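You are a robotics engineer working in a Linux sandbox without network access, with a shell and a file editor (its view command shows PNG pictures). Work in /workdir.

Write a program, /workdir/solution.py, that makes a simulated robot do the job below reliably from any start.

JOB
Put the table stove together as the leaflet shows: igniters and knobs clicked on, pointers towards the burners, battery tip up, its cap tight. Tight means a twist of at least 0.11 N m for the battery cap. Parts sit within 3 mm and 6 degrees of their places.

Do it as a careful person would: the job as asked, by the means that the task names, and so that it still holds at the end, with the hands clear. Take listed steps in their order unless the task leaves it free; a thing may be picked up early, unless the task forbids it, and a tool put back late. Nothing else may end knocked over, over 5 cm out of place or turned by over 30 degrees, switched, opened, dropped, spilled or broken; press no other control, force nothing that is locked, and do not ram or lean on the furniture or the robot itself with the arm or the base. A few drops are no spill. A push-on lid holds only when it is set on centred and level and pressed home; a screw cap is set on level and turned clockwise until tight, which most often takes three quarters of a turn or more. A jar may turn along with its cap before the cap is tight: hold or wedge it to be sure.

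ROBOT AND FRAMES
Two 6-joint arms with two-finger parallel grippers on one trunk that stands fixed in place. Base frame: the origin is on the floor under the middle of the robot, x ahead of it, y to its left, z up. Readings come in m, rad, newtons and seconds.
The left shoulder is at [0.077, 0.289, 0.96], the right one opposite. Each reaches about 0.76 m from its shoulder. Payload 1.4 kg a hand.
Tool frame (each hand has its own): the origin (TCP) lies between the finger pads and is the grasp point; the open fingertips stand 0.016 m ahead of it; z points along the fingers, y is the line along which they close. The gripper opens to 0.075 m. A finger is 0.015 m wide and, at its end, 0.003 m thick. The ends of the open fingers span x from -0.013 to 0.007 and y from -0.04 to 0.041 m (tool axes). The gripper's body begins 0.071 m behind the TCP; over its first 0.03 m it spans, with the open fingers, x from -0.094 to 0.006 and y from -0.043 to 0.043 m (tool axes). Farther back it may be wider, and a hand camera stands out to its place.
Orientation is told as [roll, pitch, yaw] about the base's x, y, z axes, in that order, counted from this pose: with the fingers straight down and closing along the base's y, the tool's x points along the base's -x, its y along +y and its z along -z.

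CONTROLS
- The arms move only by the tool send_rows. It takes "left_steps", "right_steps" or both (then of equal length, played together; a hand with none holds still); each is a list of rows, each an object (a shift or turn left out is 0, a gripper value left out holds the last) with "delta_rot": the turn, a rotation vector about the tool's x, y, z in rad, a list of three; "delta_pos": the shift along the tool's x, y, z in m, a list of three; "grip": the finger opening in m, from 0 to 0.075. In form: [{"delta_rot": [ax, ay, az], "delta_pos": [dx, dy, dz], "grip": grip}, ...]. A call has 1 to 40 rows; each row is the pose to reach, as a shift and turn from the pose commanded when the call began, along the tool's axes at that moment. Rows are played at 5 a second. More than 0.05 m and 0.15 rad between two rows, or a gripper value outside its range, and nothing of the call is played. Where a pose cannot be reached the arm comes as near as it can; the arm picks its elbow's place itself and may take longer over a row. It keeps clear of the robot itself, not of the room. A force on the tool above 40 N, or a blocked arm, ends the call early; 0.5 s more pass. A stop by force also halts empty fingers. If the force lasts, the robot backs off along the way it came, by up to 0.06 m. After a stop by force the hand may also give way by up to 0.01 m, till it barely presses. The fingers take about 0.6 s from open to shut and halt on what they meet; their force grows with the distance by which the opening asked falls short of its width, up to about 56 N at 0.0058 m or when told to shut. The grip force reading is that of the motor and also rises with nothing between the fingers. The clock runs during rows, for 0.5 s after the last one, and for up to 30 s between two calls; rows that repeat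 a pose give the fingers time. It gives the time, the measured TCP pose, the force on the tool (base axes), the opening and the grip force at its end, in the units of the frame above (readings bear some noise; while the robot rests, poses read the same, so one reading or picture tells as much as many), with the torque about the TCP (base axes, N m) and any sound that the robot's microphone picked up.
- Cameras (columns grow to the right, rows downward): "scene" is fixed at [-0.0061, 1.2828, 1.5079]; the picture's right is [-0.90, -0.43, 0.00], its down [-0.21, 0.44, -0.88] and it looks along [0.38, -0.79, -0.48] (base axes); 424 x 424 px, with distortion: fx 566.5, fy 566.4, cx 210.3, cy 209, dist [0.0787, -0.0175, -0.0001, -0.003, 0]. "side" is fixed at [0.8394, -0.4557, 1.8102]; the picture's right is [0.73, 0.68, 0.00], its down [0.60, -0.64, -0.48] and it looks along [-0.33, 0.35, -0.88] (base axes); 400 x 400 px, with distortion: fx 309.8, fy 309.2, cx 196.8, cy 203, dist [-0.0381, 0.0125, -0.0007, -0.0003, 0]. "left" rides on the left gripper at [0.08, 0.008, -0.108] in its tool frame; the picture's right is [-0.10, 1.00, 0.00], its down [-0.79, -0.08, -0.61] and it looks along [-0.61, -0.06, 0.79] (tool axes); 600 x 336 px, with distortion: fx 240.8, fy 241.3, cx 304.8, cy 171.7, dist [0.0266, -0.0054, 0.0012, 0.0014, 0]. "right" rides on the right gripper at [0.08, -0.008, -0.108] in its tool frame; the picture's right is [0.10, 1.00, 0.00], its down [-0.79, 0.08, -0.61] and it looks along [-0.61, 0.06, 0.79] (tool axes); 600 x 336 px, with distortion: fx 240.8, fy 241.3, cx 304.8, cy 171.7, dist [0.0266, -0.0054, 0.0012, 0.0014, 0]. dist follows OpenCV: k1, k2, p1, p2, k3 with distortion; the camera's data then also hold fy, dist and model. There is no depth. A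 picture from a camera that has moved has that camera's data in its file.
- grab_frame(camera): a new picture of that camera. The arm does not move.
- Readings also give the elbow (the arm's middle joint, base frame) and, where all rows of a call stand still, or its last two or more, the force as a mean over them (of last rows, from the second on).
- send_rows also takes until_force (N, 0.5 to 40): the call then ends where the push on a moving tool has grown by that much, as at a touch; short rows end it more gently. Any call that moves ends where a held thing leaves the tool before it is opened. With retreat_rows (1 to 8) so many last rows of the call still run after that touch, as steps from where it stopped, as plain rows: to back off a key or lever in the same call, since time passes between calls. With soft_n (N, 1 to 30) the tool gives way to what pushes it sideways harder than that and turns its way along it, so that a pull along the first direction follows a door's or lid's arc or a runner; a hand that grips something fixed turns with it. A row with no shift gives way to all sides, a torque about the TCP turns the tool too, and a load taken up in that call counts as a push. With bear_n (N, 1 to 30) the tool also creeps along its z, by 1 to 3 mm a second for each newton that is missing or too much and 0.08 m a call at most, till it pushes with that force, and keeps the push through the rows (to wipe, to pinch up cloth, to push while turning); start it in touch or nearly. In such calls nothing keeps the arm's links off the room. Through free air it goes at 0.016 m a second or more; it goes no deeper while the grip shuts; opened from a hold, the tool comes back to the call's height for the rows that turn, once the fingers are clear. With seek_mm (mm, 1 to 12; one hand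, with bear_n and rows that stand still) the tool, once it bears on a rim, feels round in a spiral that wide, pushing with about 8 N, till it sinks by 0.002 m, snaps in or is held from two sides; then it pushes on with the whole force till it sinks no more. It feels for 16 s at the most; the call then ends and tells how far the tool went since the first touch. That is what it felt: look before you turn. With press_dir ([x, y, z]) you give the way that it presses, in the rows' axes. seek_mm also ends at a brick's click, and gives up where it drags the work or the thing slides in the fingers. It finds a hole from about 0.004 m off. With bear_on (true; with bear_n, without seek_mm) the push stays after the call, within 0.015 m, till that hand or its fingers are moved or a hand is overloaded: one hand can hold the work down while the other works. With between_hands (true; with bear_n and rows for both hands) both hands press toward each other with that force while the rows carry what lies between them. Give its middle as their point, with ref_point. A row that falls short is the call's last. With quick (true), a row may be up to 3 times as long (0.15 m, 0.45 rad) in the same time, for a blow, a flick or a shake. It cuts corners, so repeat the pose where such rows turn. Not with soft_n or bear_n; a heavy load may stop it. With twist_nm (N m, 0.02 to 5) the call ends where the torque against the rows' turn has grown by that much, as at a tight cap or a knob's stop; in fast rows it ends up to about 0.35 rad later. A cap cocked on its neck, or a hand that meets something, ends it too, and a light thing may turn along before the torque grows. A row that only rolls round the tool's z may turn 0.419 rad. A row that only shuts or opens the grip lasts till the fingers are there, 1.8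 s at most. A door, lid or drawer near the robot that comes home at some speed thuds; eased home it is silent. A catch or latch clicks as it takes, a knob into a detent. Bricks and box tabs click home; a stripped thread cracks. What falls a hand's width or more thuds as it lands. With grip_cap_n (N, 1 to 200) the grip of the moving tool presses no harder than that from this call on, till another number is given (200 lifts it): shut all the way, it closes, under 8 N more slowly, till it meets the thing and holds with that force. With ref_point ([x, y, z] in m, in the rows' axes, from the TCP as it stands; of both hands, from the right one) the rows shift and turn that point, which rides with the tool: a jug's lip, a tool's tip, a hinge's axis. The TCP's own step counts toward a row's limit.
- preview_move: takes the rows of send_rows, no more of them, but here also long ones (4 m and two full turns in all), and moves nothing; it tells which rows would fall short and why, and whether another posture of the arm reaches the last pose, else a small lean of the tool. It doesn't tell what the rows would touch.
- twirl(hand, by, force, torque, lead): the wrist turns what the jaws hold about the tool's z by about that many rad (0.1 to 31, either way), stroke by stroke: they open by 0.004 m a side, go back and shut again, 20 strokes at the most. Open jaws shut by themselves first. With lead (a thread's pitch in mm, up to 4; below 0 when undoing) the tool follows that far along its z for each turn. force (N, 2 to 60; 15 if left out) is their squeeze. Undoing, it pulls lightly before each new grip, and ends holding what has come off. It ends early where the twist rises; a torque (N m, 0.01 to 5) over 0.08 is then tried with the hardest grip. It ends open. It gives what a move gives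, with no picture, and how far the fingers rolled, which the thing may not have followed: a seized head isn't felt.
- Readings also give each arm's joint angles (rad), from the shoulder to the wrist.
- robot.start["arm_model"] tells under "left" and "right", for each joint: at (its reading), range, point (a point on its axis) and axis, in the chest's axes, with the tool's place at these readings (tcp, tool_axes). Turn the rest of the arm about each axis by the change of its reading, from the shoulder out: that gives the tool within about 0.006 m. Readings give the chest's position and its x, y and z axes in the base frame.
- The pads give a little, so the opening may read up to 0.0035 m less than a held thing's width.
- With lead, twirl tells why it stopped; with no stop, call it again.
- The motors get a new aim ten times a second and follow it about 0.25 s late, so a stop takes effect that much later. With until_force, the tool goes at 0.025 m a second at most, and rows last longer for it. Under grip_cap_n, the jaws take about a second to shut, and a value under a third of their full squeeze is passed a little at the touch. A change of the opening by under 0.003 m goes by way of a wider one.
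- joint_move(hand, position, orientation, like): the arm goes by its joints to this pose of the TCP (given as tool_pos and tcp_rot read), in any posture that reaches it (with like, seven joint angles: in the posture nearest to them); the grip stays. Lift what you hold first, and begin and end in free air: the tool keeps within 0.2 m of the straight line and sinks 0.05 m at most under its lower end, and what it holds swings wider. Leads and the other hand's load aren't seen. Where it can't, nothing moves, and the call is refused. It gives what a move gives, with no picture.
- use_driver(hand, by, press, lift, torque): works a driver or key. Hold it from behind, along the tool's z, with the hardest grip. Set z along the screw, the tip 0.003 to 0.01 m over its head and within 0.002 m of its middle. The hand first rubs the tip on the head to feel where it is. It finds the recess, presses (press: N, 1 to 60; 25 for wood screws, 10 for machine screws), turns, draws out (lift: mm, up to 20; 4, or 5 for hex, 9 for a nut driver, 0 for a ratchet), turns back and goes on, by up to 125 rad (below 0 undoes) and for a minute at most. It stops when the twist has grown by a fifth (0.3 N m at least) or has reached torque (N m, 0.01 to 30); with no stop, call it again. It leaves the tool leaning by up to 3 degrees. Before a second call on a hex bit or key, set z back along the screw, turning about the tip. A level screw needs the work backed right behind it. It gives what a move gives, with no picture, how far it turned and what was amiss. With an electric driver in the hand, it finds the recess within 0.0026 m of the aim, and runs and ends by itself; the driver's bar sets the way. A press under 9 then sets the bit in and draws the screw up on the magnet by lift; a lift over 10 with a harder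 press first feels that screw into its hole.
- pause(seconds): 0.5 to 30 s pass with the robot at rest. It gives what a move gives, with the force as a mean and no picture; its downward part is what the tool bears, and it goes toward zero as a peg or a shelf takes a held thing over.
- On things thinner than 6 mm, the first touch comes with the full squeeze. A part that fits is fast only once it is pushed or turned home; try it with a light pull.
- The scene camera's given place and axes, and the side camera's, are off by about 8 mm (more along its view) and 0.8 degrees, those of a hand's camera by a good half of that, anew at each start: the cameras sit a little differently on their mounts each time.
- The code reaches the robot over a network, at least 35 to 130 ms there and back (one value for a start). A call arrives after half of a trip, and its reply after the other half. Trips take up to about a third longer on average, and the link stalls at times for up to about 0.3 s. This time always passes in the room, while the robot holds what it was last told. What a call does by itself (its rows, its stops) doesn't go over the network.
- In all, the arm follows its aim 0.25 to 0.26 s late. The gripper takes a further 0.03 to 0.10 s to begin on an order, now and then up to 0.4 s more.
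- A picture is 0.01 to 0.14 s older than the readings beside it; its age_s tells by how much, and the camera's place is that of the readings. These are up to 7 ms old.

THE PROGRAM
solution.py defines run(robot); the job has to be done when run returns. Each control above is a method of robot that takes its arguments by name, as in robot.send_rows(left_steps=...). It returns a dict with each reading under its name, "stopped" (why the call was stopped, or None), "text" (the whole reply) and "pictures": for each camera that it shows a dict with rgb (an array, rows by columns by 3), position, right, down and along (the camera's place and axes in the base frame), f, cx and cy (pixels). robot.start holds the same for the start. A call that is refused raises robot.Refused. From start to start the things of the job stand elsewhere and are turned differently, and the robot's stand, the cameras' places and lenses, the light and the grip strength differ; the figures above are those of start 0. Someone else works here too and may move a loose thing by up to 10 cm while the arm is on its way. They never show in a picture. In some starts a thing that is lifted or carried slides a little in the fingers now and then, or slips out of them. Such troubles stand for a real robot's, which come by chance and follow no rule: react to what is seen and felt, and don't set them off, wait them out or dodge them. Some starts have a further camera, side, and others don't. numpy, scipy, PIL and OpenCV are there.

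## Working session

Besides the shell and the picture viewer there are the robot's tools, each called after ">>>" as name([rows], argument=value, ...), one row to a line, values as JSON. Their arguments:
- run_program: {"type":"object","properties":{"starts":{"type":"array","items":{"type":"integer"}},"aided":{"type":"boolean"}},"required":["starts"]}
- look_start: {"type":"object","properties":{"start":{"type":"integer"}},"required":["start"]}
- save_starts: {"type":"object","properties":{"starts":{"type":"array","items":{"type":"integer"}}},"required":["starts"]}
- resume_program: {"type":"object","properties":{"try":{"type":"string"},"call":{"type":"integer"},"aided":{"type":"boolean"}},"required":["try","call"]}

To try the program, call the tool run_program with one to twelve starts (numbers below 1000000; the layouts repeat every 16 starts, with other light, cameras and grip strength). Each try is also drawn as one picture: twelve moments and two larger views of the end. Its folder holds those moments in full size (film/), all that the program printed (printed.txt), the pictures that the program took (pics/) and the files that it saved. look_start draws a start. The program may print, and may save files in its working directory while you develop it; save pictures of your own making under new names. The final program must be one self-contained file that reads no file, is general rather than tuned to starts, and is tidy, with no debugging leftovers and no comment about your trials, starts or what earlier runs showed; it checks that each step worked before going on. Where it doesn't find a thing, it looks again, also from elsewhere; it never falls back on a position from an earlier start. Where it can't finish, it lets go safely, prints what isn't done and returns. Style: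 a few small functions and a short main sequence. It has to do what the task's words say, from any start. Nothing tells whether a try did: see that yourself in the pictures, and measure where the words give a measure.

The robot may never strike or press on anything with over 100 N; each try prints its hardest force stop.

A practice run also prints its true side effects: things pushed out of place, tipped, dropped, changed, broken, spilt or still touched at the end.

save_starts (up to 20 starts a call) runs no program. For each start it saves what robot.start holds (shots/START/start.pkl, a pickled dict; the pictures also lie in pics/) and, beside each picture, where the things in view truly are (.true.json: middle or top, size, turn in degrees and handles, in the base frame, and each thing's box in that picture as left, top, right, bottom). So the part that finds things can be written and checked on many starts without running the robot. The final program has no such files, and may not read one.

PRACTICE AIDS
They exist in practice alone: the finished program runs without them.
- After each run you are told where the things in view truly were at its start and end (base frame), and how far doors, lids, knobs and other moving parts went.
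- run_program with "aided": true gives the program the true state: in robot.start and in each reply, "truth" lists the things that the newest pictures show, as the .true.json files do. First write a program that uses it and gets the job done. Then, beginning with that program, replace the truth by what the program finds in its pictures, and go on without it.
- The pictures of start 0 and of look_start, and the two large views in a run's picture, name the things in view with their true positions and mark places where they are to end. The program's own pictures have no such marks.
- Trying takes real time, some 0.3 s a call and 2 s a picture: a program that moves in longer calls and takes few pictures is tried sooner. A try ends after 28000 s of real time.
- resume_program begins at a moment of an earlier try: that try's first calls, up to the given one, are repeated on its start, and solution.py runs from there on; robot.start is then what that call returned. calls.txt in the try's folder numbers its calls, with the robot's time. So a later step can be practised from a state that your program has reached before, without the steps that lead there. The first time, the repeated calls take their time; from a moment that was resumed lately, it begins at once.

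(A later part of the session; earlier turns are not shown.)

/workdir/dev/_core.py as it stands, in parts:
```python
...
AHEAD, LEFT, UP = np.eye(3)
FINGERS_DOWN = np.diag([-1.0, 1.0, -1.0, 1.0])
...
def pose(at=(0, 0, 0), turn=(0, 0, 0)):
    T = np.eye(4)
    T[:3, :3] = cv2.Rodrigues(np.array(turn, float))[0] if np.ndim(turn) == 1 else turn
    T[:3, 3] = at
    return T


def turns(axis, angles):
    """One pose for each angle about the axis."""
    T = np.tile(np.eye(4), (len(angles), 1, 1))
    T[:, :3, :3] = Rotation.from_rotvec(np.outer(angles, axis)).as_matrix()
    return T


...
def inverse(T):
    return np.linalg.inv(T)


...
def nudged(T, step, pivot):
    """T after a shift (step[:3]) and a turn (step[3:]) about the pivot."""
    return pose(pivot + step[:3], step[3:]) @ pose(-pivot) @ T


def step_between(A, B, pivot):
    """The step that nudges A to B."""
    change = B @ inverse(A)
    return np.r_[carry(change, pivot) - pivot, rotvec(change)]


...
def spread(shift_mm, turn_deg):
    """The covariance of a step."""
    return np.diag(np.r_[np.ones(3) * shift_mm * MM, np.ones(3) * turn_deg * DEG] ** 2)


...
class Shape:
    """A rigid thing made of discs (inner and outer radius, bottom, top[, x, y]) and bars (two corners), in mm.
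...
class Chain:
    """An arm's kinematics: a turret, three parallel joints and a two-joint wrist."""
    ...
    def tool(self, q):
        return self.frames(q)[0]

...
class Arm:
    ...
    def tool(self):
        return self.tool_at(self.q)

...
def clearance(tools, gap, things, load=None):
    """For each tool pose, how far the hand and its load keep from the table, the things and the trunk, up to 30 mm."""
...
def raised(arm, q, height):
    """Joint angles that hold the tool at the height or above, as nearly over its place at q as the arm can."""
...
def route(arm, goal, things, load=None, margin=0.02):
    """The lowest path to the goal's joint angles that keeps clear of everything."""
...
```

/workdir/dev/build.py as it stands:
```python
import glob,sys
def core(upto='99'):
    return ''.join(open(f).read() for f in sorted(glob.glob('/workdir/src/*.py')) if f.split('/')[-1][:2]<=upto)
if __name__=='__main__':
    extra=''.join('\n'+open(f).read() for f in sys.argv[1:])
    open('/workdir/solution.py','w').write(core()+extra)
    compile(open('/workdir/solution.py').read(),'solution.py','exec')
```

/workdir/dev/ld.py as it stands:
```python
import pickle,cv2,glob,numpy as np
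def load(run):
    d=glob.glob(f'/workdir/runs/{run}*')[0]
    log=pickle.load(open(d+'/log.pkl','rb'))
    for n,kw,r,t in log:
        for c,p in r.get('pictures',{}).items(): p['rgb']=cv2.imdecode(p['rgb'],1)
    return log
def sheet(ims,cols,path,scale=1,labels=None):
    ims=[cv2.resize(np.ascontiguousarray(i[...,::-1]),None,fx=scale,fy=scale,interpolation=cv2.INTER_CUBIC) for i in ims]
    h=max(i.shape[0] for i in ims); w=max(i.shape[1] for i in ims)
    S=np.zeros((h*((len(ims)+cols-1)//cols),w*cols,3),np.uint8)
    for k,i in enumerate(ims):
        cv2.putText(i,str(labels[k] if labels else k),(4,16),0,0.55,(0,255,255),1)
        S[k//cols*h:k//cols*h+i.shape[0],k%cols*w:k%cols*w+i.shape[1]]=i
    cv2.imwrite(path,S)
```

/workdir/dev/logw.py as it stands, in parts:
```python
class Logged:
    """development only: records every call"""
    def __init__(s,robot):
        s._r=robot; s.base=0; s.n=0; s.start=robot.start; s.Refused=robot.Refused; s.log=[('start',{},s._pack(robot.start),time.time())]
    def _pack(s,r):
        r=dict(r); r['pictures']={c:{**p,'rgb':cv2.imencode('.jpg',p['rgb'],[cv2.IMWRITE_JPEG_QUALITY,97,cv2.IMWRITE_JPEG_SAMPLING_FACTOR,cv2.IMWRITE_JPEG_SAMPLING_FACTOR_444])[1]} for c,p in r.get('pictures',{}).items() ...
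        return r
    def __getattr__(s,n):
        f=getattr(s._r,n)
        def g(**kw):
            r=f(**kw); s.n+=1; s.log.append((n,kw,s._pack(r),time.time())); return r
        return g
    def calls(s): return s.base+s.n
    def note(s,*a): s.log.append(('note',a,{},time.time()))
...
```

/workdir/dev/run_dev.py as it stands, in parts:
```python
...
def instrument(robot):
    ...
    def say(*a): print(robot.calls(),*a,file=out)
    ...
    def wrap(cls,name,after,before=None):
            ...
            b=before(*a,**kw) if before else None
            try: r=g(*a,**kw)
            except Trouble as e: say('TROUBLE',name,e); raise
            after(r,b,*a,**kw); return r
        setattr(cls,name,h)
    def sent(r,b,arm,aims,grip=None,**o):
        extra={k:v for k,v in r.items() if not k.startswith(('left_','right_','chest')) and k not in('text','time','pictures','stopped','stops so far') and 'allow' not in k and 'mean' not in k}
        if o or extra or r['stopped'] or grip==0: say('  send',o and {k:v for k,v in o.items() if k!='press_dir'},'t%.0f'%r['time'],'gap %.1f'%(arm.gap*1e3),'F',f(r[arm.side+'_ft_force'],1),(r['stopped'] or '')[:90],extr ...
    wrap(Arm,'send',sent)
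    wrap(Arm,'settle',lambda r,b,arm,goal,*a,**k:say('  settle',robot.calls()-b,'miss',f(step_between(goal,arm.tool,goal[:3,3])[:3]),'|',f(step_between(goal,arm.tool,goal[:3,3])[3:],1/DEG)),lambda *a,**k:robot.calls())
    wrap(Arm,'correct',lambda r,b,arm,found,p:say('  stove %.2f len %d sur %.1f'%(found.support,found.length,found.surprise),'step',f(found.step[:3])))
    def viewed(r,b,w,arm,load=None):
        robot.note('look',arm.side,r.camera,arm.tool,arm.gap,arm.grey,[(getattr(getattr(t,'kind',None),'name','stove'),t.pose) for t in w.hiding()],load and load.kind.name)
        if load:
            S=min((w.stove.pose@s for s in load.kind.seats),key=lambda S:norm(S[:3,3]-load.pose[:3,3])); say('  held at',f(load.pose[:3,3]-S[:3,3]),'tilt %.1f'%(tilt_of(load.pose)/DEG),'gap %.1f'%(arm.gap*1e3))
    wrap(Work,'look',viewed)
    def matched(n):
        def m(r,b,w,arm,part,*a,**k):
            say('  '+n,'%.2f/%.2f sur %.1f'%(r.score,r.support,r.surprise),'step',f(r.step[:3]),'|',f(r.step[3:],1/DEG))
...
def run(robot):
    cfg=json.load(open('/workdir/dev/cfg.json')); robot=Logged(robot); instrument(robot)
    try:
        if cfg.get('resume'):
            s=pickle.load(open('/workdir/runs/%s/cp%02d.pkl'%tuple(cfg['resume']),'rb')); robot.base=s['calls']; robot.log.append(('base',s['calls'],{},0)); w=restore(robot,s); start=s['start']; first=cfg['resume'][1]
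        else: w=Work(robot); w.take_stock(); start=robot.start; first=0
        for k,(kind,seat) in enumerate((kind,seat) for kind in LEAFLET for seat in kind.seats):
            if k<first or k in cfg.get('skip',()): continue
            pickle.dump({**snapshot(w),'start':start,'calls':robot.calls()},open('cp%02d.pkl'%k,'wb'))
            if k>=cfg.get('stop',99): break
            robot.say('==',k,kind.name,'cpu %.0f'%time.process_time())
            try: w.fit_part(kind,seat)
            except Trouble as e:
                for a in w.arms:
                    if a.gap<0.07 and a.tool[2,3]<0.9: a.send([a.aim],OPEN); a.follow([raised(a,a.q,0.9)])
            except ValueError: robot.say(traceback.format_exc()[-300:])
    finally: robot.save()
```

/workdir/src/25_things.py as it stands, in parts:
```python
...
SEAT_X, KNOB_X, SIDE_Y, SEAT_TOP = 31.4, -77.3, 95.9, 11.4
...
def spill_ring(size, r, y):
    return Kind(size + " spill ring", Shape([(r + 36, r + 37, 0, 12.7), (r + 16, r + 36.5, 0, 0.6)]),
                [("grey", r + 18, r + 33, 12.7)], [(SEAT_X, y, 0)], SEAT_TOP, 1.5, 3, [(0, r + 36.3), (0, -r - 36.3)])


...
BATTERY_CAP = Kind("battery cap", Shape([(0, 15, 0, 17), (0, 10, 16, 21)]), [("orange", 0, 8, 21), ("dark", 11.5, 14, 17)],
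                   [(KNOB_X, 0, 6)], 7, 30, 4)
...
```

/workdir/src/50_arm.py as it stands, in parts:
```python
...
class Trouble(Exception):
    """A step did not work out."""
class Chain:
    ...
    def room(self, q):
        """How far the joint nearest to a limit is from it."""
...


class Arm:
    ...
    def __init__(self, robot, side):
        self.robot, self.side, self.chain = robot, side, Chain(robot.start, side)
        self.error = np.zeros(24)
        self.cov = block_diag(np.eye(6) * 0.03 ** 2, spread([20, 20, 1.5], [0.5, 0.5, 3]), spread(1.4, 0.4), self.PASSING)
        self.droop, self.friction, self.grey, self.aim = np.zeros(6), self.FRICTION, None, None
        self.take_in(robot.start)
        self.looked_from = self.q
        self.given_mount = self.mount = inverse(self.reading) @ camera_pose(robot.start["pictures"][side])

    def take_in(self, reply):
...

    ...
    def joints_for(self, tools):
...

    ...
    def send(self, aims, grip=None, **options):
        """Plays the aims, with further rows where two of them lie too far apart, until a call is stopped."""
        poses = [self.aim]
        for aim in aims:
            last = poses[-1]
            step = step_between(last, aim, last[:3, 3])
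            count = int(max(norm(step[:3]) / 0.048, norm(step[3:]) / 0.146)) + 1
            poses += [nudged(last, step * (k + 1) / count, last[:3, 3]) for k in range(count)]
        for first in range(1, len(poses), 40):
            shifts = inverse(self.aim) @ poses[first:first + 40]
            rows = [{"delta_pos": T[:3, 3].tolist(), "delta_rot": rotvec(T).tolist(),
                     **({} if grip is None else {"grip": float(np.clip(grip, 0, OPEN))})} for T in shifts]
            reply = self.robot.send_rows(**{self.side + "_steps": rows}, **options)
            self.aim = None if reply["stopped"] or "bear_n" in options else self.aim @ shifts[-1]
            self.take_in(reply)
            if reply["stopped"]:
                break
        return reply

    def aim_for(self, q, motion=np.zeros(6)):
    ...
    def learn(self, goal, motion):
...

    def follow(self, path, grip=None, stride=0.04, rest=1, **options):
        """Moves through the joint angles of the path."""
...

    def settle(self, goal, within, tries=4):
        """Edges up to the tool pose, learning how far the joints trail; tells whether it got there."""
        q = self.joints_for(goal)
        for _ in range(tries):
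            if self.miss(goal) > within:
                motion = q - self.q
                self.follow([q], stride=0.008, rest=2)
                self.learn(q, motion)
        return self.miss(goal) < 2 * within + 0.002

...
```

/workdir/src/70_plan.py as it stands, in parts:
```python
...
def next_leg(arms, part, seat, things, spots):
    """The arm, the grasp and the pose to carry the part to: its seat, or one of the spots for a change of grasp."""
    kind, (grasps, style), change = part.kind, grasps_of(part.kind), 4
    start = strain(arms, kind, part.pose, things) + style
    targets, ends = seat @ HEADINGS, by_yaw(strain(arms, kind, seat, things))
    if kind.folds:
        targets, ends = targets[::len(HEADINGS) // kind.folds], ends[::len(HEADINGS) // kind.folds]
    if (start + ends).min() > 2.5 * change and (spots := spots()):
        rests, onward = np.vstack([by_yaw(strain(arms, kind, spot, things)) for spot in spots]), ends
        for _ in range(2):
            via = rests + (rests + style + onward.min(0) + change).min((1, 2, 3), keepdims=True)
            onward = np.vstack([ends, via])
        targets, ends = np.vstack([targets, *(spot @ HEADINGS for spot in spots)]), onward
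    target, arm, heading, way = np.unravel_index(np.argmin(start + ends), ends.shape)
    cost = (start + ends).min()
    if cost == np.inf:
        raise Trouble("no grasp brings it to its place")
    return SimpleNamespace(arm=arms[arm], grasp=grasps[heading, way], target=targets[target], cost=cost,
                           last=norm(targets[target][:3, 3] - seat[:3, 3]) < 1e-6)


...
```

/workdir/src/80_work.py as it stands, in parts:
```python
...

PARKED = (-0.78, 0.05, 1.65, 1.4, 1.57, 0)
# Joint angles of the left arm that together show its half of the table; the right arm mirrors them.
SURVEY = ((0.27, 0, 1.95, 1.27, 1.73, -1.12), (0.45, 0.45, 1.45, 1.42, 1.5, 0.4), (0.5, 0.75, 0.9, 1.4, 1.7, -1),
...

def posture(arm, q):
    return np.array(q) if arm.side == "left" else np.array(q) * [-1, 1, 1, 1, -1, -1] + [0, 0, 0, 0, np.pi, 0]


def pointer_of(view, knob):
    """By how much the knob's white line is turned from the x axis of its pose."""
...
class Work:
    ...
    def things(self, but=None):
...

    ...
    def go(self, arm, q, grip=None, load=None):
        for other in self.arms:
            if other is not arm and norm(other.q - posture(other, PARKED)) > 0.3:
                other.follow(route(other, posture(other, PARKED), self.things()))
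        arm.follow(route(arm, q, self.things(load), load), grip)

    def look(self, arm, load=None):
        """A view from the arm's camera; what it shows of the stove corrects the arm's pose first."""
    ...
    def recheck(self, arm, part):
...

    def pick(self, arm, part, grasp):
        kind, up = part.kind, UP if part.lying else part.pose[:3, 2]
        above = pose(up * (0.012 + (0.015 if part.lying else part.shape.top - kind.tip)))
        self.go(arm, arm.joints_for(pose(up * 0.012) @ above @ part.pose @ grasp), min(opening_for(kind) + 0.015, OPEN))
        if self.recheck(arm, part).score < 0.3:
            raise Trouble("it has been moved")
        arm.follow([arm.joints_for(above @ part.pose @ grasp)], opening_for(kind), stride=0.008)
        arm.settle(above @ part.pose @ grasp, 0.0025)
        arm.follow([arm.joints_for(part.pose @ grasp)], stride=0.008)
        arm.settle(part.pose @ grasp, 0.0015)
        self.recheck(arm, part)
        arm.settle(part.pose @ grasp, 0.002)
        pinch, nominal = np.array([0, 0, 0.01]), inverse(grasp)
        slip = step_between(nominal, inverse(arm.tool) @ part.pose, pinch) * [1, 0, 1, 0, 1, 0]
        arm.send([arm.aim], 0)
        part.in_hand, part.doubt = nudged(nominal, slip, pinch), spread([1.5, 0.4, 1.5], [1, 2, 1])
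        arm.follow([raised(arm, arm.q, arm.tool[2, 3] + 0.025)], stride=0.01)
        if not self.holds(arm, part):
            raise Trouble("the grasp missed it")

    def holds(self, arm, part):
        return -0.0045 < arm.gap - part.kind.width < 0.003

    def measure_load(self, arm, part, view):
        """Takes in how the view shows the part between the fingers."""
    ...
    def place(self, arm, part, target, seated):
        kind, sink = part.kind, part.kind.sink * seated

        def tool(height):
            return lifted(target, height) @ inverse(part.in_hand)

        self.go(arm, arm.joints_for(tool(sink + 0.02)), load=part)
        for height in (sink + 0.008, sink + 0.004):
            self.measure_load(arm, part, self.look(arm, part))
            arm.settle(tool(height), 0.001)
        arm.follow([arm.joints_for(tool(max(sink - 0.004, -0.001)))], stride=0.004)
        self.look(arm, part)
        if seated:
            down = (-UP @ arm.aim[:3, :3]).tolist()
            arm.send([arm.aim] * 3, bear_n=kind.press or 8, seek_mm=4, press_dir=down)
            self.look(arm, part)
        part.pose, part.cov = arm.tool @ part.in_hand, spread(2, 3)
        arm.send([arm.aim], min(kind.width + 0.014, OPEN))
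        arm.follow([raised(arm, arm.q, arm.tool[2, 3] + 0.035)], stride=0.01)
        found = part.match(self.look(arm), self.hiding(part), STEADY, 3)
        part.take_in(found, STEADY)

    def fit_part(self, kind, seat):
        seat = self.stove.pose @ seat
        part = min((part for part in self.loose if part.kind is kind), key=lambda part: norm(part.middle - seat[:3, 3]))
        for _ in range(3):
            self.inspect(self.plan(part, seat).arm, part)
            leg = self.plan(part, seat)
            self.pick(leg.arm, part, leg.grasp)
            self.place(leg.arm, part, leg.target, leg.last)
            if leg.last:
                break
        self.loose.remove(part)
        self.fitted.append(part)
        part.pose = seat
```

```bash
cd /workdir; cat > /tmp/a.py <<'E'
import sys; sys.path.insert(0,'/workdir/dev')
from dv import *
log=load('008_start15'); seen=set()
print([r['text'] for n,kw,r,t in log if n=='send_rows' and 'seek_mm' in kw][0][:1500])
print([r['text'][:500] for n,kw,r,t in log if n=='send_rows' and 'out of reach' in r['text']][-1])
st=log[0][2]
L,R=Chain(st,'left'),Chain(st,'right')
q=np.array([0.27, 0, 1.95, 1.27, 1.73, -1.12]); print(L.tool(q),R.tool(q),L.limits.T,R.limits.T,sep='\n')
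E
python /tmp/a.py; cat runs/008_start15/trace.txt | tail -40; ls runs/008_start15
```

```text
time: 182.3
left_tool_pos: [0.2365, 0.4814, 0.9961]
left_tcp_rot: [-0.014, 0.032, 0.815]
left_ft_force: [0.6, 0.0, 0.2]
left_mean force: [0.01, -0.02, -0.01]
left_moment: [-0.06, 0.03, 0.0]
left_finger_gap: 0.0749
left_grasp_force: 0.0
left_joint angles: [-0.81, 0.124, 0.0, 1.635, 1.414, 1.557, 0.005]
left_elbow: [0.0964, 0.3364, 1.222]
right_tool_pos: [0.4569, -0.1943, 0.823]
right_tcp_rot: [0.113, -0.094, -1.078]
right_ft_force: [3.7, -0.8, 10.0]
right_mean force: [-0.59, -1.88, 9.88]
right_moment: [0.0, 0.19, 0.11]
right_finger_gap: 0.0
right_grasp_force: 46.1
right_joint angles: [0.18, 0.585, 0.0, 1.702, 0.717, 1.625, 1.25]
right_elbow: [0.222, -0.2702, 1.1788]
right joints allow a turn about the tool's z of: [0.698, -3.491]
the right tool went since the first touch: [0.0001, -0.0003, -0.0001]
chest position: [-0.0002, -0.0002, 0.9601]
chest axes: [[1.0, 0.0, 0.0002], [0.0, 1.0, 0.0], [-0.0002, 0.0, 1.0]]
stops so far: 1, the hardest at 50 N
time: 234.9
left_tool_pos: [0.1519, 0.5036, 1.0398]
left_tcp_rot: [-0.047, -0.016, 1.682]
left_ft_force: [2.3, 3.4, 3.1]
left_moment: [0.07, 0.04, -0.06]
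left_finger_gap: 0.0751
left_grasp_force: 0.0
left_joint angles: [-1.255, -0.045, 0.0, 1.628, 1.524, 1.534, 0.428]
left_elbow: [0.0625, 0.3069, 1.2224]
right_tool_pos: [0.1837, -0.1128, 0.8977]
right_tcp_rot: [0.126, -0.246, -1.039]
right_ft_force: [0.5, -0.3, 0.0]
right_moment: [0.05, -0.03, 0.06]
right_finger_gap: 0.0751
right_grasp_force: 0.
[[-0.17  0.98 -0.03  0.3 ]
 [ 0.97  0.17  0.17  0.3 ]
 [ 0.18 -0.   -0.98  0.96]
 [ 0.    0.    0.    1.  ]]
[[-0.17 -0.98 -0.03  0.3 ]
 [-0.97  0.17 -0.17 -0.3 ]
 [ 0.18  0.   -0.98  0.96]
 [ 0.    0.    0.    1.  ]]
[[-2.58 -1.54  0.44 -1.54  0.03 -2.06]
 [ 3.02  2.06  3.05  1.54  3.11  2.06]]
[[-2.58 -1.54  0.44 -1.54  0.03 -2.06]
 [ 3.02  2.06  3.05  1.54  3.11  2.06]]
83   stove 0.71 len 1527 sur 1.7 step -0.1 -1.2 0.0
83   held at 5.5 -1.6 9.5 tilt 0.4 gap 0.0
83   load 0.28/0.28 sur 2.3 step -0.5 0.1 -2.1 | -0.3 1.7 0.0
87   settle 4 miss 0.4 -0.8 -5.0 | -0.2 0.2 0.5
89   stove 0.57 len 1575 sur 4.2 step 0.2 1.1 -0.7
89   held at 7.5 -1.8 8.6 tilt 1.4 gap 0.0
90   send {'bear_n': 8, 'seek_mm': 4} t182 gap 0.0 F 3.7 -0.8 10.0  {'the right tool went since the first touch': [0.0001, -0.0003, -0.0001]}
91   stove 0.59 len 1616 sur 3.0 step -0.2 0.4 -1.0
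91   held at 10.5 -2.2 0.2 tilt 2.5 gap 0.0
94   stove 0.72 len 1457 sur 2.1 step -0.2 0.2 0.6
94  placed True 11.7 -3.5 1.4 tilt 3.0 droop 6.6 -15.3 -7.4 19.6 10.5 0.9 fr 15.4 45.9 30.6 27.2 25.5 20.7
94 == 2 igniter cpu 22
96   send {} t195 gap 74.9 F -8.6 9.1 -1.7  {'left hand out of reach, approached as far as the arm can': 'row 19 (row 19: the arm would meet the other arm; short by 0.013 m and 0.035 rad)'}
97   stove 0.67 len 1688 sur 3.8 step 1.9 0.8 -0.2
99  inspect 0.46 moved 1.0 2.7 2.9 z 744.2 tilt 0
101   recheck 0.00/0.00 sur 0.0 step 0.0 0.0 0.0 | 0.0 0.0 0.0
101 TROUBLE pick it has been moved
103 == 3 igniter cpu 24
104   send {} t211 gap 75.1 F 3.1 4.9 3.0  {'left hand out of reach, approached as far as the arm can': 'row 12 (row 12: joint 4 at its end (1 is at the shoulder); short by 0.01 m and 0.017 rad)'}
107   send {} t216 gap 75.1 F 1.9 4.4 2.9  {'left hand out of reach, approached as far as the arm can': 'row 1 (row 1: joint 4 at its end (1 is at the shoulder); short by 0.008 m and 0.07 rad)'}
108   send {} t218 gap 75.0 F 3.5 3.3 -2.1  {'right hand out of reach, approached as far as the arm can': "row 9 (row 9: the arm would meet the robot's body; short by 0.002 m and 0.087 rad)"}
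109   stove 0.67 len 461 sur 2.4 step 1.0 -0.5 0.7
109  inspect 0.56 moved -2.6 -1.0 -5.7 z 738.5 tilt 0
110   send {} t220 gap 75.1 F 1.8 4.3 3.0  {'left hand out of reach, approached as far as the arm can': 'row 1 (row 1: joint 4 at its end (1 is at the shoulder); short by 0.009 m and 0.07 rad)'}
112   recheck 0.00/0.01 sur 0.2 step -0.1 0.2 -0.3 | -0.0 0.0 -0.0
112 TROUBLE pick it has been moved
114 == 4 large burner base cpu 26
115   send {} t228 gap 75.1 F 0.5 -2.9 -0.7  {'right hand out of reach, approached as far as the arm can': 'row 3 (row 3: joint 6 at its end (1 is at the shoulder); short by 0.003 m and 0.052 rad)'}
116   send {} t229 gap 75.1 F 3.0 4.0 3.3  {'left hand out of reach, approached as far as the arm can': 'row 1 (row 1: joint 4 at its end (1 is at the shoulder); short by 0.007 m and 0.07 rad)'}
118   send {} t230 gap 75.1 F 0.9 -4.5 -0.7  {'right hand out of reach, approached as far as the arm can': 'row 1 (row 1: joint 6 at its end (1 is at the shoulder); short by 0.008 m and 0.14 rad)'}
119   send {} t231 gap 75.1 F 1.8 4.6 2.6  {'left hand out of reach, approached as far as the arm can': 'row 1 (row 1: joint 4 at its end (1 is at the shoulder); short by 0.021 m and 0.122 rad)'}
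120 TROUBLE inspect it is not where it was
120 == 5 small burner base cpu 27
121   send {} t232 gap 75.1 F 2.3 4.7 3.1  {'left hand out of reach, approached as far as the arm can': 'row 1 (row 1: joint 4 at its end (1 is at the shoulder); short by 0.043 m and 0.087 rad)'}
122   send {} t233 gap 75.1 F -0.2 -2.3 0.0  {'right hand out of reach, approached as far as the arm can': 'row 1 (row 1: joint 6 at its end (1 is at the shoulder); short by 0.008 m and 0.14 rad)'}
123   stove 0.61 len 1420 sur 1.3 step 0.5 0.7 0.6
124   send {} t234 gap 75.1 F 1.3 3.7 3.2  {'left hand out of reach, approached as far as the arm can': 'row 1 (row 1: joint 4 at its end (1 is at the shoulder); short by 0.006 m and 0.052 rad)'}
125   send {} t235 gap 75.1 F 0.5 -0.3 0.0  {'right hand out of reach, approached as far as the arm can': 'row 1 (row 1: joint 6 at its end (1 is at the shoulder); short by 0.044 m and 0.07 rad)'}
126   stove 0.60 len 1425 sur 2.1 step -0.1 0.6 0.2
126 TROUBLE inspect it is not where it was
calls.txt
cp00.pkl
cp01.pkl
cp02.pkl
cp03.pkl
cp04.pkl
cp05.pkl
cp06.pkl
film
film.png
log.pkl
pics
printed.txt
solution.py
trace.txt
```

```bash
cd /workdir; python - <<'E'
import re
def sub(f,a,b,n=1):
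    s=open(f).read(); assert a in s,(f,a); open(f,'w').write(s.replace(a,b) if n==0 else s.replace(a,b,n))
f='src/50_arm.py'
sub(f,'''            self.aim = None if reply["stopped"] or "bear_n" in options else self.aim @ shifts[-1]
            self.take_in(reply)
            if reply["stopped"]:
                break
        return reply
''','''            reply["stopped"] = reply["stopped"] or next((reply[key] for key in reply if "out of reach" in key), None)
            self.aim = None if reply["stopped"] or "bear_n" in options else self.aim @ shifts[-1]
            self.adrift |= self.aim is None
            self.take_in(reply)
            if reply["stopped"]:
                break
        return reply

    def regain_aim(self):
        """Rows count from the last aim, which a stop leaves in doubt; a move by the joints sets it anew."""
        if self.adrift:
            turn = Rotation.from_matrix((self.aim @ FINGERS_DOWN)[:3, :3]).as_euler("xyz")
            like = np.insert(self.chain.joints(self.aim[None])[0], 2, 0)
            self.take_in(self.robot.joint_move(hand=self.side, position=self.aim[:3, 3].tolist(), orientation=turn.tolist(), like=like.tolist()))
            self.adrift = False
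''')
sub(f,"self.droop, self.friction, self.grey, self.aim = np.zeros(6), self.FRICTION, None, None","self.droop, self.friction, self.grey, self.aim, self.adrift = np.zeros(6), self.FRICTION, None, None, True")
sub(f,'''    def settle(self, goal, within, tries=4):
        """Edges up to the tool pose, learning how far the joints trail; tells whether it got there."""''','''    def settle(self, goal, within, tries=4, free=True):
        """Edges up to the tool pose and tells whether it got there; in free air it learns how far the joints trail."""''')
sub(f,"                self.learn(q, motion)\n","                if free:\n                    self.learn(q, motion)\n")
f='src/80_work.py'
sub(f,'''def posture(arm, q):
    return np.array(q) if arm.side == "left" else np.array(q) * [-1, 1, 1, 1, -1, -1] + [0, 0, 0, 0, np.pi, 0]


''','')
sub(f,"PARKED = (-0.78, 0.05, 1.65, 1.4, 1.57, 0)","PARKED = np.array([-0.78, 0.05, 1.65, 1.4, 1.57, 0])")
sub(f,"# Joint angles of the left arm that together show its half of the table; the right arm mirrors them.","# Joint angles from which an arm's camera shows its half of the table.")
sub(f,"posture(other, PARKED)","PARKED",0)
sub(f,"posture(arm, q)","np.array(q)")
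sub(f,'''        arm.follow(route(arm, q, self.things(load), load), grip)
''','''        arm.regain_aim()
        stopped = arm.follow(route(arm, q, self.things(load), load), grip, stride=0.02 if load else 0.04)["stopped"]
        if stopped:
            raise Trouble("the arm was stopped: " + stopped)
''')
s=open(f).read()
i=s.index("        arm.settle(part.pose @ grasp, 0.0015)"); j=s.index("    def holds(")
s=s[:i]+'''        self.recheck(arm, part)
        arm.settle(part.pose @ grasp, 0.002, 2, free=False)
        pinch, nominal = np.array([0, 0, 0.01]), inverse(grasp)
        slip = step_between(nominal, inverse(arm.tool) @ part.pose, pinch) * [1, 0, 1, 0, 1, 0]
        arm.send([arm.aim], 0)
        part.in_hand, part.doubt = nudged(nominal, slip, pinch), spread([1.5, 0.4, 1.5], [1.5, 2, 1.5])
        arm.follow([raised(arm, arm.q, arm.tool[2, 3] + 0.025)], stride=0.005)
        self.measure_load(arm, part, self.look(arm, part))
        if not self.holds(arm, part):
            raise Trouble("the grasp missed it")

'''+s[j:]
i=s.index("        if seated:\n"); j=s.index("        part.pose, part.cov = arm.tool @ part.in_hand, spread(2, 3)")
s=s[:i]+'''        self.measure_load(arm, part, self.look(arm, part))
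        if seated:
            arm.send([arm.aim] * 3, bear_n=kind.press or 6, seek_mm=4, press_dir=(-UP @ arm.aim[:3, :3]).tolist())
            part.doubt = part.doubt + spread(1, 2)
            self.measure_load(arm, part, self.look(arm, part))
        if seated and kind is BATTERY_CAP:
            self.tighten(arm, part)
'''+s[j:]
s=s.replace('''        arm.follow([arm.joints_for(tool(max(sink - 0.004, -0.001)))], stride=0.004)
        self.look(arm, part)
''','''        arm.follow([arm.joints_for(tool(max(sink - 0.004, -0.001)))], stride=0.004)
''')
s=s.replace('''    def fit_part(self''','''    def swing(self, arm, cap, way):
        """Joint angles that turn the hand about the cap's axis as far as it can go one way."""
        axis = pose(cap.pose[:3, 3])
        tools = axis @ turns(UP, way * np.arange(1, 17) * 0.125) @ inverse(axis) @ arm.tool
        joints = arm.joints_for(tools)
        free = (arm.chain.room(joints) > 0.08) & (clearance(tools, cap.kind.width + 0.012, self.things(cap)) > 0.003)
        return joints[np.cumprod(free) > 0]

    def tighten(self, arm, cap):
        for _ in range(8):
            down = (-UP @ arm.aim[:3, :3]).tolist()
            reply = arm.follow(self.swing(arm, cap, -1), rest=0, bear_n=4, press_dir=down, twist_nm=0.25)
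            self.measure_load(arm, cap, self.look(arm, cap))
            if reply["stopped"]:
                return
            arm.send([arm.aim], cap.kind.width + 0.012)
            arm.follow(self.swing(arm, cap, 1))
            arm.send([arm.aim], 0)

    def fit_part(self''')
open(f,'w').write(s)
f='src/70_plan.py'
sub(f,'''    if kind.folds:
        targets''','''    if kind is BATTERY_CAP:
        ends = np.max([np.roll(ends, k, axis=0) for k in range(6)], 0)
    if kind.folds:
        targets''')
f='src/25_things.py'
sub(f,'''Shape([(r + 36, r + 37, 0, 12.7), (r + 16, r + 36.5, 0, 0.6)]),
                [("grey", r + 18, r + 33, 12.7)], [(SEAT_X, y, 0)], SEAT_TOP, 1.5, 3, [(0, r + 36.3), (0, -r - 36.3)])''','''Shape([(r + 36, r + 37, 0, 12.7), (r + 16, r + 36.5, 0, 0.6)]),
                [("grey", r + 18, r + 33, 12.7)], [(SEAT_X, y, 0)], SEAT_TOP, 2.5, 4.5, [(0, r + 35.5), (0, -r - 35.5)])''')
f='dev/run_dev.py'
sub(f,"cfg=json.load(open('/workdir/dev/cfg.json')); ","cfg=json.load(open('/workdir/dev/cfg.json')); cfg.update(cfg.get(os.getcwd().split('start')[-1],{})); ")
sub(f,"if k<first or k in cfg.get('skip',()): continue","if k<first or k not in cfg.get('only',range(99)): continue")
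sub(f,"    wrap(Arm,'send',sent)\n","    wrap(Arm,'send',sent)\n    wrap(Arm,'regain_aim',lambda r,b,arm:b[0] and say('  regain',f(arm.reading[:3,3]-b[1])),lambda arm:(arm.adrift,arm.reading[:3,3]))\n")
sub(f,"'F',f(r[arm.side+'_ft_force'],1),","'F',f(r[arm.side+'_ft_force'],1),'Mz %.2f'%arm.moment[2],")
sub(f,"except ValueError:","except Exception:")
E
cat > dev/cfg.json <<'E'
{"31":{"only":[0,1,10,11]},"47":{"only":[2,3,4,5]},"63":{"only":[5,7,9,4,6,8]},"79":{"only":[12,13,14,15]},"95":{"only":[16,17]}}
E
python dev/build.py dev/logw.py dev/run_dev.py; python - <<'E'
import sys; sys.path.insert(0,'/workdir/dev')
from dv import *
for k,(kind,seat) in enumerate((kind,seat) for kind in LEAFLET for seat in kind.seats): print(k,kind.name,end='; ')
print(spill_ring('s',22,0).shape.discs*1e3)
E
```

```text
0 large spill ring; 1 small spill ring; 2 igniter; 3 igniter; 4 large burner base; 5 small burner base; 6 large flame ring; 7 small flame ring; 8 large burner cap; 9 small burner cap; 10 large pan support; 11 small pan support; 12 knob collar; 13 knob collar; 14 knob; 15 knob; 16 battery; 17 battery cap; [[58.  59.   0.  12.7  0.   0. ]
 [38.  58.5  0.   0.6  0.   0. ]]
```

>>> run_program(starts=[31,47,63,79,95])

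```text
start 31: the program ran to its end; ended at 335 s after 167 calls; force stops 0; side effects: none; picture: runs/009_start31/film.png
truly, at the start (base frame, m): table stove body middle [0.474, -0.07, 0.788], turned -90.0 degrees; large spill ring middle [0.553, 0.22, 0.756], turned -90.0 degrees; large burner base middle [0.428, 0.18, 0.761], turned -90.0 degrees; large flame ring middle [0.39, 0.26, 0.756], turned -63.0 degrees; large burner cap middle [0.319, 0.362, 0.757], turned 129.0 degrees; large pan support middle [0.536, 0.413, 0.778], turned 157.0 degrees; knob collar middle [0.289, 0.145, 0.754], turned 38.0 degrees; small spill ring middle [0.53, -0.333, 0.756], turned 92.0 degrees; small burner base middle [0.421, -0.512, 0.761], turned 111.0 degrees; small flame ring middle [0.403, -0.437, 0.756], turned 136.0 degrees; small burner cap middle [0.311, -0.548, 0.757], turned -154.0 degrees; small pan support middle [0.538, -0.515, 0.778], turned -90.0 degrees; knob collar middle [0.4, -0.325, 0.754], turned 76.0 degrees; battery middle [0.318, -0.276, 0.775], turned 60.0 degrees; igniter middle [0.328, -0.147, 0.762], turned -56.0 degrees; control knob middle [0.651, 0.273, 0.751], turned -85.0 degrees
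truly, at the end (base frame, m): table stove body middle [0.474, -0.07, 0.788], turned -90.0 degrees; large spill ring middle [0.496, 0.025, 0.811], turned -102.0 degrees; large burner base middle [0.428, 0.18, 0.761], turned -90.0 degrees; large flame ring middle [0.39, 0.26, 0.756], turned -63.0 degrees; large burner cap middle [0.319, 0.362, 0.757], turned 129.0 degrees; large pan support middle [0.497, 0.025, 0.833], turned 90.0 degrees; knob collar middle [0.289, 0.145, 0.754], turned 38.0 degrees; small spill ring middle [0.496, -0.164, 0.811], turned 105.0 degrees; small burner base middle [0.421, -0.512, 0.761], turned 111.0 degrees; small flame ring middle [0.403, -0.437, 0.756], turned 136.0 degrees; small burner cap middle [0.311, -0.548, 0.757], turned -154.0 degrees; small pan support middle [0.527, -0.507, 0.778], turned -90.0 degrees; knob collar middle [0.4, -0.325, 0.754], turned 76.0 degrees; battery middle [0.318, -0.276, 0.775], turned 60.0 degrees; igniter middle [0.328, -0.147, 0.762], turned -56.0 degrees; control knob middle [0.651, 0.273, 0.751], turned -85.0 degrees

start 47: the program ran to its end; ended at 281 s after 135 calls; force stops 0; side effects: none; picture: runs/009_start47/film.png
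truly, at the start (base frame, m): table stove body middle [0.474, -0.07, 0.788], turned -90.0 degrees; large spill ring middle [0.553, 0.22, 0.756], turned -90.0 degrees; large burner base middle [0.428, 0.18, 0.761], turned -90.0 degrees; large flame ring middle [0.39, 0.26, 0.756], turned -63.0 degrees; large burner cap middle [0.319, 0.362, 0.757], turned 129.0 degrees; large pan support middle [0.536, 0.413, 0.778], turned 157.0 degrees; knob collar middle [0.289, 0.145, 0.754], turned 38.0 degrees; small spill ring middle [0.53, -0.333, 0.756], turned 92.0 degrees; small burner base middle [0.421, -0.512, 0.761], turned 111.0 degrees; small flame ring middle [0.403, -0.437, 0.756], turned 136.0 degrees; small burner cap middle [0.311, -0.548, 0.757], turned -154.0 degrees; small pan support middle [0.538, -0.515, 0.778], turned -90.0 degrees; knob collar middle [0.4, -0.325, 0.754], turned 76.0 degrees; battery middle [0.318, -0.276, 0.775], turned 60.0 degrees; igniter middle [0.328, -0.147, 0.762], turned -56.0 degrees; control knob middle [0.651, 0.273, 0.751], turned -85.0 degrees
truly, at the end (base frame, m): table stove body middle [0.474, -0.07, 0.788], turned -90.0 degrees; large spill ring middle [0.553, 0.22, 0.756], turned -90.0 degrees; large burner base middle [0.495, 0.026, 0.819], turned -45.0 degrees; large flame ring middle [0.39, 0.26, 0.756], turned -63.0 degrees; large burner cap middle [0.319, 0.362, 0.757], turned 129.0 degrees; large pan support middle [0.536, 0.413, 0.778], turned 157.0 degrees; knob collar middle [0.289, 0.145, 0.754], turned 38.0 degrees; small spill ring middle [0.53, -0.333, 0.756], turned 92.0 degrees; small burner base middle [0.495, -0.165, 0.819], turned 156.0 degrees; small flame ring middle [0.403, -0.437, 0.756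], turned 136.0 degrees; small burner cap middle [0.311, -0.548, 0.757], turned -154.0 degrees; small pan support middle [0.538, -0.515, 0.778], turned -90.0 degrees; knob collar middle [0.4, -0.325, 0.754], turned 76.0 degrees; battery middle [0.318, -0.276, 0.775], turned 60.0 degrees; control knob middle [0.651, 0.273, 0.751], turned -85.0 degrees; igniter middle [0.246, -0.097, 0.752], turned -90.0 degrees

start 63: the program ran to its end; ended at 456 s after 226 calls; force stops 0; side effects: none; picture: runs/009_start63/film.png
truly, at the start (base frame, m): table stove body middle [0.474, -0.07, 0.788], turned -90.0 degrees; large spill ring middle [0.553, 0.22, 0.756], turned -90.0 degrees; large burner base middle [0.428, 0.18, 0.761], turned -90.0 degrees; large flame ring middle [0.39, 0.26, 0.756], turned -63.0 degrees; large burner cap middle [0.319, 0.362, 0.757], turned 129.0 degrees; large pan support middle [0.536, 0.413, 0.778], turned 157.0 degrees; knob collar middle [0.289, 0.145, 0.754], turned 38.0 degrees; small spill ring middle [0.53, -0.333, 0.756], turned 92.0 degrees; small burner base middle [0.421, -0.512, 0.761], turned 111.0 degrees; small flame ring middle [0.403, -0.437, 0.756], turned 136.0 degrees; small burner cap middle [0.311, -0.548, 0.757], turned -154.0 degrees; small pan support middle [0.538, -0.515, 0.778], turned -90.0 degrees; knob collar middle [0.4, -0.325, 0.754], turned 76.0 degrees; battery middle [0.318, -0.276, 0.775], turned 60.0 degrees; igniter middle [0.328, -0.147, 0.762], turned -56.0 degrees; control knob middle [0.651, 0.273, 0.751], turned -85.0 degrees
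truly, at the end (base frame, m): table stove body middle [0.474, -0.07, 0.788], turned -90.0 degrees; large spill ring middle [0.553, 0.22, 0.756], turned -90.0 degrees; large burner base middle [0.496, 0.025, 0.819], turned -60.0 degrees; large flame ring middle [0.496, 0.025, 0.832], turned -34.0 degrees; large burner cap middle [0.497, 0.025, 0.839], turned 10.0 degrees; large pan support middle [0.536, 0.413, 0.778], turned 157.0 degrees; knob collar middle [0.289, 0.145, 0.754], turned 38.0 degrees; small spill ring middle [0.53, -0.333, 0.756], turned 92.0 degrees; small burner base middle [0.369, -0.549, 0.761], turned 114.0 degrees; small flame ring middle [0.495, -0.166, 0.823], turned -178.0 degrees; small burner cap middle [0.494, -0.166, 0.83], turned -93.0 degrees; small pan support middle [0.538, -0.515, 0.778], turned -90.0 degrees; knob collar middle [0.4, -0.325, 0.754], turned 76.0 degrees; battery middle [0.318, -0.276, 0.775], turned 60.0 degrees; control knob middle [0.651, 0.273, 0.751], turned -85.0 degrees; igniter middle [0.246, -0.097, 0.752], turned -90.0 degrees

start 79: the program ran to its end; ended at 244 s after 128 calls; force stops 0; side effects: none; picture: runs/009_start79/film.png
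truly, at the start (base frame, m): table stove body middle [0.474, -0.07, 0.788], turned -90.0 degrees; large spill ring middle [0.553, 0.22, 0.756], turned -90.0 degrees; large burner base middle [0.428, 0.18, 0.761], turned -90.0 degrees; large flame ring middle [0.39, 0.26, 0.756], turned -63.0 degrees; large burner cap middle [0.319, 0.362, 0.757], turned 129.0 degrees; large pan support middle [0.536, 0.413, 0.778], turned 157.0 degrees; knob collar middle [0.289, 0.145, 0.754], turned 38.0 degrees; small spill ring middle [0.53, -0.333, 0.756], turned 92.0 degrees; small burner base middle [0.421, -0.512, 0.761], turned 111.0 degrees; small flame ring middle [0.403, -0.437, 0.756], turned 136.0 degrees; small burner cap middle [0.311, -0.548, 0.757], turned -154.0 degrees; small pan support middle [0.538, -0.515, 0.778], turned -90.0 degrees; knob collar middle [0.4, -0.325, 0.754], turned 76.0 degrees; battery middle [0.318, -0.276, 0.775], turned 60.0 degrees; igniter middle [0.328, -0.147, 0.762], turned -56.0 degrees; control knob middle [0.651, 0.273, 0.751], turned -85.0 degrees
truly, at the end (base frame, m): table stove body middle [0.474, -0.07, 0.788], turned -90.0 degrees; large spill ring middle [0.553, 0.22, 0.756], turned -90.0 degrees; large burner base middle [0.428, 0.18, 0.761], turned -90.0 degrees; large flame ring middle [0.39, 0.26, 0.756], turned -63.0 degrees; large burner cap middle [0.319, 0.362, 0.757], turned 129.0 degrees; large pan support middle [0.536, 0.413, 0.778], turned 157.0 degrees; knob collar middle [0.388, 0.025, 0.809], turned 35.0 degrees; small spill ring middle [0.53, -0.333, 0.756], turned 92.0 degrees; small burner base middle [0.421, -0.512, 0.761], turned 111.0 degrees; small flame ring middle [0.403, -0.437, 0.756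], turned 136.0 degrees; small burner cap middle [0.311, -0.548, 0.757], turned -154.0 degrees; small pan support middle [0.538, -0.515, 0.778], turned -90.0 degrees; knob collar middle [0.339, -0.342, 0.754], turned 76.0 degrees; battery middle [0.318, -0.276, 0.775], turned 60.0 degrees; igniter middle [0.328, -0.147, 0.762], turned -56.0 degrees; control knob middle [0.651, 0.273, 0.751], turned -85.0 degrees

start 95: the program ran to its end; ended at 239 s after 120 calls; force stops 0; side effects: stove spark is still touched; picture: runs/009_start95/film.png
truly, at the start (base frame, m): table stove body middle [0.474, -0.07, 0.788], turned -90.0 degrees; large spill ring middle [0.553, 0.22, 0.756], turned -90.0 degrees; large burner base middle [0.428, 0.18, 0.761], turned -90.0 degrees; large flame ring middle [0.39, 0.26, 0.756], turned -63.0 degrees; large burner cap middle [0.319, 0.362, 0.757], turned 129.0 degrees; large pan support middle [0.536, 0.413, 0.778], turned 157.0 degrees; knob collar middle [0.289, 0.145, 0.754], turned 38.0 degrees; small spill ring middle [0.53, -0.333, 0.756], turned 92.0 degrees; small burner base middle [0.421, -0.512, 0.761], turned 111.0 degrees; small flame ring middle [0.403, -0.437, 0.756], turned 136.0 degrees; small burner cap middle [0.311, -0.548, 0.757], turned -154.0 degrees; small pan support middle [0.538, -0.515, 0.778], turned -90.0 degrees; knob collar middle [0.4, -0.325, 0.754], turned 76.0 degrees; battery middle [0.318, -0.276, 0.775], turned 60.0 degrees; igniter middle [0.328, -0.147, 0.762], turned -56.0 degrees; control knob middle [0.651, 0.273, 0.751], turned -85.0 degrees
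truly, at the end (base frame, m): table stove body middle [0.474, -0.07, 0.788], turned -90.0 degrees; large spill ring middle [0.553, 0.22, 0.756], turned -90.0 degrees; large burner base middle [0.428, 0.18, 0.761], turned -90.0 degrees; large flame ring middle [0.39, 0.26, 0.756], turned -63.0 degrees; large burner cap middle [0.319, 0.362, 0.757], turned 129.0 degrees; large pan support middle [0.536, 0.413, 0.778], turned 157.0 degrees; knob collar middle [0.289, 0.145, 0.754], turned 38.0 degrees; small spill ring middle [0.53, -0.333, 0.756], turned 92.0 degrees; small burner base middle [0.421, -0.512, 0.761], turned 111.0 degrees; small flame ring middle [0.403, -0.437, 0.756], turned 136.0 degrees; small burner cap middle [0.311, -0.548, 0.757], turned -154.0 degrees; small pan support middle [0.538, -0.515, 0.778], turned -90.0 degrees; knob collar middle [0.4, -0.325, 0.754], turned 76.0 degrees; battery middle [0.386, -0.07, 0.797], turned 60.0 degrees; igniter middle [0.328, -0.147, 0.762], turned -56.0 degrees; control knob middle [0.651, 0.273, 0.751], turned -85.0 degrees
```

```bash
cd /workdir; for s in 31; do grep -v "^[0-9]*   stove" runs/009_start$s/trace.txt | cut -c1-220; done
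```

```text
2   regain 0.0 0.0 0.0
28   regain -1.1 3.0 0.0
52 stock 18 lcap:0.88 scap:0.87 lsupp:0.85 kcoll:0.84 lring:0.81 kcoll:0.81 ssupp:0.79 kknob:0.79 sring:0.74 bbatt:0.69 lbase:0.66 lring:0.65 sring:0.62 sbase:0.61 bcap:0.57 kknob:0.43 iigni:0.60 iigni:0.52
52 == 0 large spill ring cpu 20
57  inspect 0.58 moved 1.4 2.8 2.1 z 748.9 tilt 0
59   recheck 0.54/0.54 sur 1.3 step 0.7 0.5 1.2 | 0.3 -0.4 0.1
60   settle 0 miss -0.1 1.4 -1.6 | -0.3 0.1 -0.0
62   recheck 0.57/0.57 sur 1.6 step -0.3 -0.6 0.3 | -0.3 0.0 0.0
63   settle 1 miss -0.4 1.2 0.4 | 0.2 0.5 0.1
64   send {} t138 gap 2.4 F 7.6 -0.2 0.7 Mz -0.02  
66   held at 53.8 197.5 -41.6 tilt 1.4 gap 2.4
66   load 0.38/0.38 sur 3.7 step 2.2 2.8 0.5 | 1.4 -4.7 -0.1
66  picked left pitch 10 gap 2.4
68   held at -3.7 5.5 21.0 tilt 1.5 gap 2.4
68   load 0.37/0.37 sur 1.1 step 0.0 0.1 -0.2 | -0.3 0.1 0.0
72   settle 4 miss -0.1 0.3 -1.7 | 0.1 0.2 0.0
73   held at 0.7 2.4 17.7 tilt 0.4 gap 2.4
73   load 0.37/0.37 sur 1.1 step 0.2 0.1 0.1 | -0.2 0.0 0.0
77   settle 4 miss 0.3 -0.3 1.4 | 0.0 -0.0 -0.1
79   held at 0.4 1.2 8.0 tilt 0.1 gap 2.4
79   load 0.31/0.31 sur 2.8 step 0.3 -0.1 0.6 | 0.0 -0.1 0.1
80   send {'bear_n': 6, 'seek_mm': 4} t173 gap 2.3 F -14.7 5.6 5.6 Mz -0.01  {'the left tool went since the first touch': [-0.0005, -0.0007, -0.003]}
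81   held at -1.0 1.5 -0.1 tilt 4.7 gap 2.3
81   load 0.37/0.37 sur 3.9 step 2.3 0.5 2.0 | -3.9 -2.9 0.3
84  placed True 0.3 0.2 -0.2 tilt 0.5 droop 0.1 -7.3 -0.6 -2.8 -0.7 -0.9 fr 10.0 30.6 15.7 17.4 16.3 14.9
84 == 1 small spill ring cpu 23
90  inspect 0.54 moved -1.2 -0.5 6.1 z 748.6 tilt 0
92   recheck 0.63/0.63 sur 0.9 step 0.0 -0.9 0.7 | -0.1 0.1 -0.1
94   settle 1 miss 0.1 0.3 0.0 | 0.0 -0.1 0.2
96   recheck 0.60/0.60 sur 1.4 step -0.3 -0.3 -0.6 | -0.0 0.1 -0.0
98   settle 2 miss -4.0 1.8 0.7 | 0.1 0.5 -0.1
99   send {} t202 gap 2.9 F -6.8 1.3 2.8 Mz 0.04  
101   held at 28.7 -170.3 -41.0 tilt 1.7 gap 2.9
101   load 0.64/0.64 sur 1.3 step -0.4 -0.5 0.8 | 0.4 -0.6 -0.0
101  picked right pitch 5 gap 2.9
103   held at -4.6 -3.6 23.7 tilt 1.8 gap 2.8
103   load 0.51/0.51 sur 1.1 step -0.2 -0.1 -0.0 | -0.0 0.2 -0.0
106   settle 3 miss -0.6 -0.6 -0.3 | -0.1 0.0 0.3
107   held at 0.7 -0.5 18.9 tilt 0.2 gap 2.8
107   load 0.52/0.52 sur 0.7 step -0.1 -0.1 0.1 | -0.0 0.1 0.0
111   settle 4 miss -0.7 -0.8 -3.1 | -0.1 0.4 -0.1
113   held at 1.7 0.0 7.9 tilt 0.2 gap 2.8
113   load 0.42/0.42 sur 1.2 step 0.0 -0.2 0.2 | -0.0 0.0 0.0
114   send {'bear_n': 6, 'seek_mm': 4} t239 gap 2.8 F -0.2 0.6 5.6 Mz -0.03  {'the right tool went since the first touch': [0.0, -0.0002, 0.0]}
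115   held at 1.3 -0.2 -0.3 tilt 0.5 gap 2.8
115   load 0.50/0.50 sur 0.2 step -0.2 -0.0 -0.1 | -0.1 -0.0 -0.0
118  placed True 1.5 0.1 -1.1 tilt 0.3 droop 0.9 -12.5 -5.7 -3.7 -3.4 2.5 fr 10.5 28.4 17.1 18.1 17.7 13.8
118 == 10 large pan support cpu 25
120   regain 4.2 5.9 39.6
124  inspect 0.79 moved 0.2 -0.6 0.5 z 751.1 tilt 0
126   recheck 0.89/0.89 sur 0.7 step 0.0 -0.6 0.4 | 0.2 -0.1 -0.1
127   settle 0 miss 0.1 0.2 -0.9 | 0.1 -0.0 -0.0
129   recheck 0.88/0.88 sur 1.5 step -0.6 0.6 -0.1 | 0.1 0.0 0.0
129   settle 0 miss 0.9 1.0 -0.1 | 0.1 -0.2 -0.2
130   send {} t265 gap 5.8 F -0.8 -0.7 3.9 Mz 0.04  
132   held at 27.6 385.4 -44.7 tilt 3.0 gap 5.8
132   load 0.88/0.88 sur 0.3 step -0.2 0.0 0.1 | 0.1 -0.1 0.1
132  picked left pitch 15 gap 5.8
134   held at -11.2 5.0 21.8 tilt 2.7 gap 5.8
134   load 0.37/0.37 sur 2.4 step -0.6 0.3 -0.3 | -0.0 -0.1 -0.1
138   settle 4 miss -5.6 2.7 0.1 | 0.6 1.3 0.3
139   held at -7.5 2.6 20.7 tilt 1.4 gap 5.8
139   load 0.43/0.43 sur 1.8 step -0.4 0.2 -0.2 | 0.0 0.0 -0.1
143   settle 4 miss -7.0 3.9 0.4 | 0.9 1.6 -0.1
145   held at -0.8 0.6 0.2 tilt 0.8 gap 5.8
145   load 0.65/0.65 sur 2.9 step 0.5 -0.5 0.1 | -0.1 0.0 -0.0
146   send {'bear_n': 6, 'seek_mm': 4} t302 gap 5.8 F 0.1 1.4 5.7 Mz -0.02  {'the left tool went since the first touch': [0.0003, -0.0003, -0.0005]}
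147   held at 2.2 -1.4 1.2 tilt 1.8 gap 5.8
147   load 0.73/0.73 sur 1.5 step -0.4 -0.1 -1.1 | 0.7 1.8 -0.1
150  placed True 0.9 -0.8 0.5 tilt 0.1 droop 2.3 2.2 -8.8 -30.0 6.7 3.5 fr 10.6 33.0 21.3 27.2 17.3 13.9
150 == 11 small pan support cpu 27
152   regain 0.1 -0.5 2.9
156  inspect 0.42 moved 4.3 -2.1 1.9 z 752.5 tilt 0
158   recheck 0.85/0.85 sur 2.9 step -3.6 1.8 -0.1 | -0.4 0.2 -0.1
159   settle 0 miss -0.5 -1.1 1.1 | -0.1 -0.4 -0.3
161   recheck 0.85/0.85 sur 2.8 step -1.3 0.1 -0.9 | -0.1 0.1 -0.0
163   settle 2 miss 5.3 -3.6 5.8 | -0.5 -1.1 -0.2
164   send {} t330 gap 5.5 F -8.8 2.3 0.6 Mz -0.06  
166   held at 29.6 -345.5 -44.2 tilt 2.5 gap 5.5
166   load 0.86/0.86 sur 1.0 step -1.1 0.9 -0.2 | -0.2 0.0 0.0
166  picked right pitch 15 gap 5.5
167   send {} t335 gap 0.1 F -0.1 1.3 0.4 Mz 0.07 stopped in row 8 (right hand): the held thing left the tool; the commanded pose is now the {'stopped in row 8 (right hand)': 'the held thing left the tool; the commanded 
167 TROUBLE place the arm was stopped: stopped in row 8 (right hand): the held thing left the tool; the commanded pose is now the measured one
```

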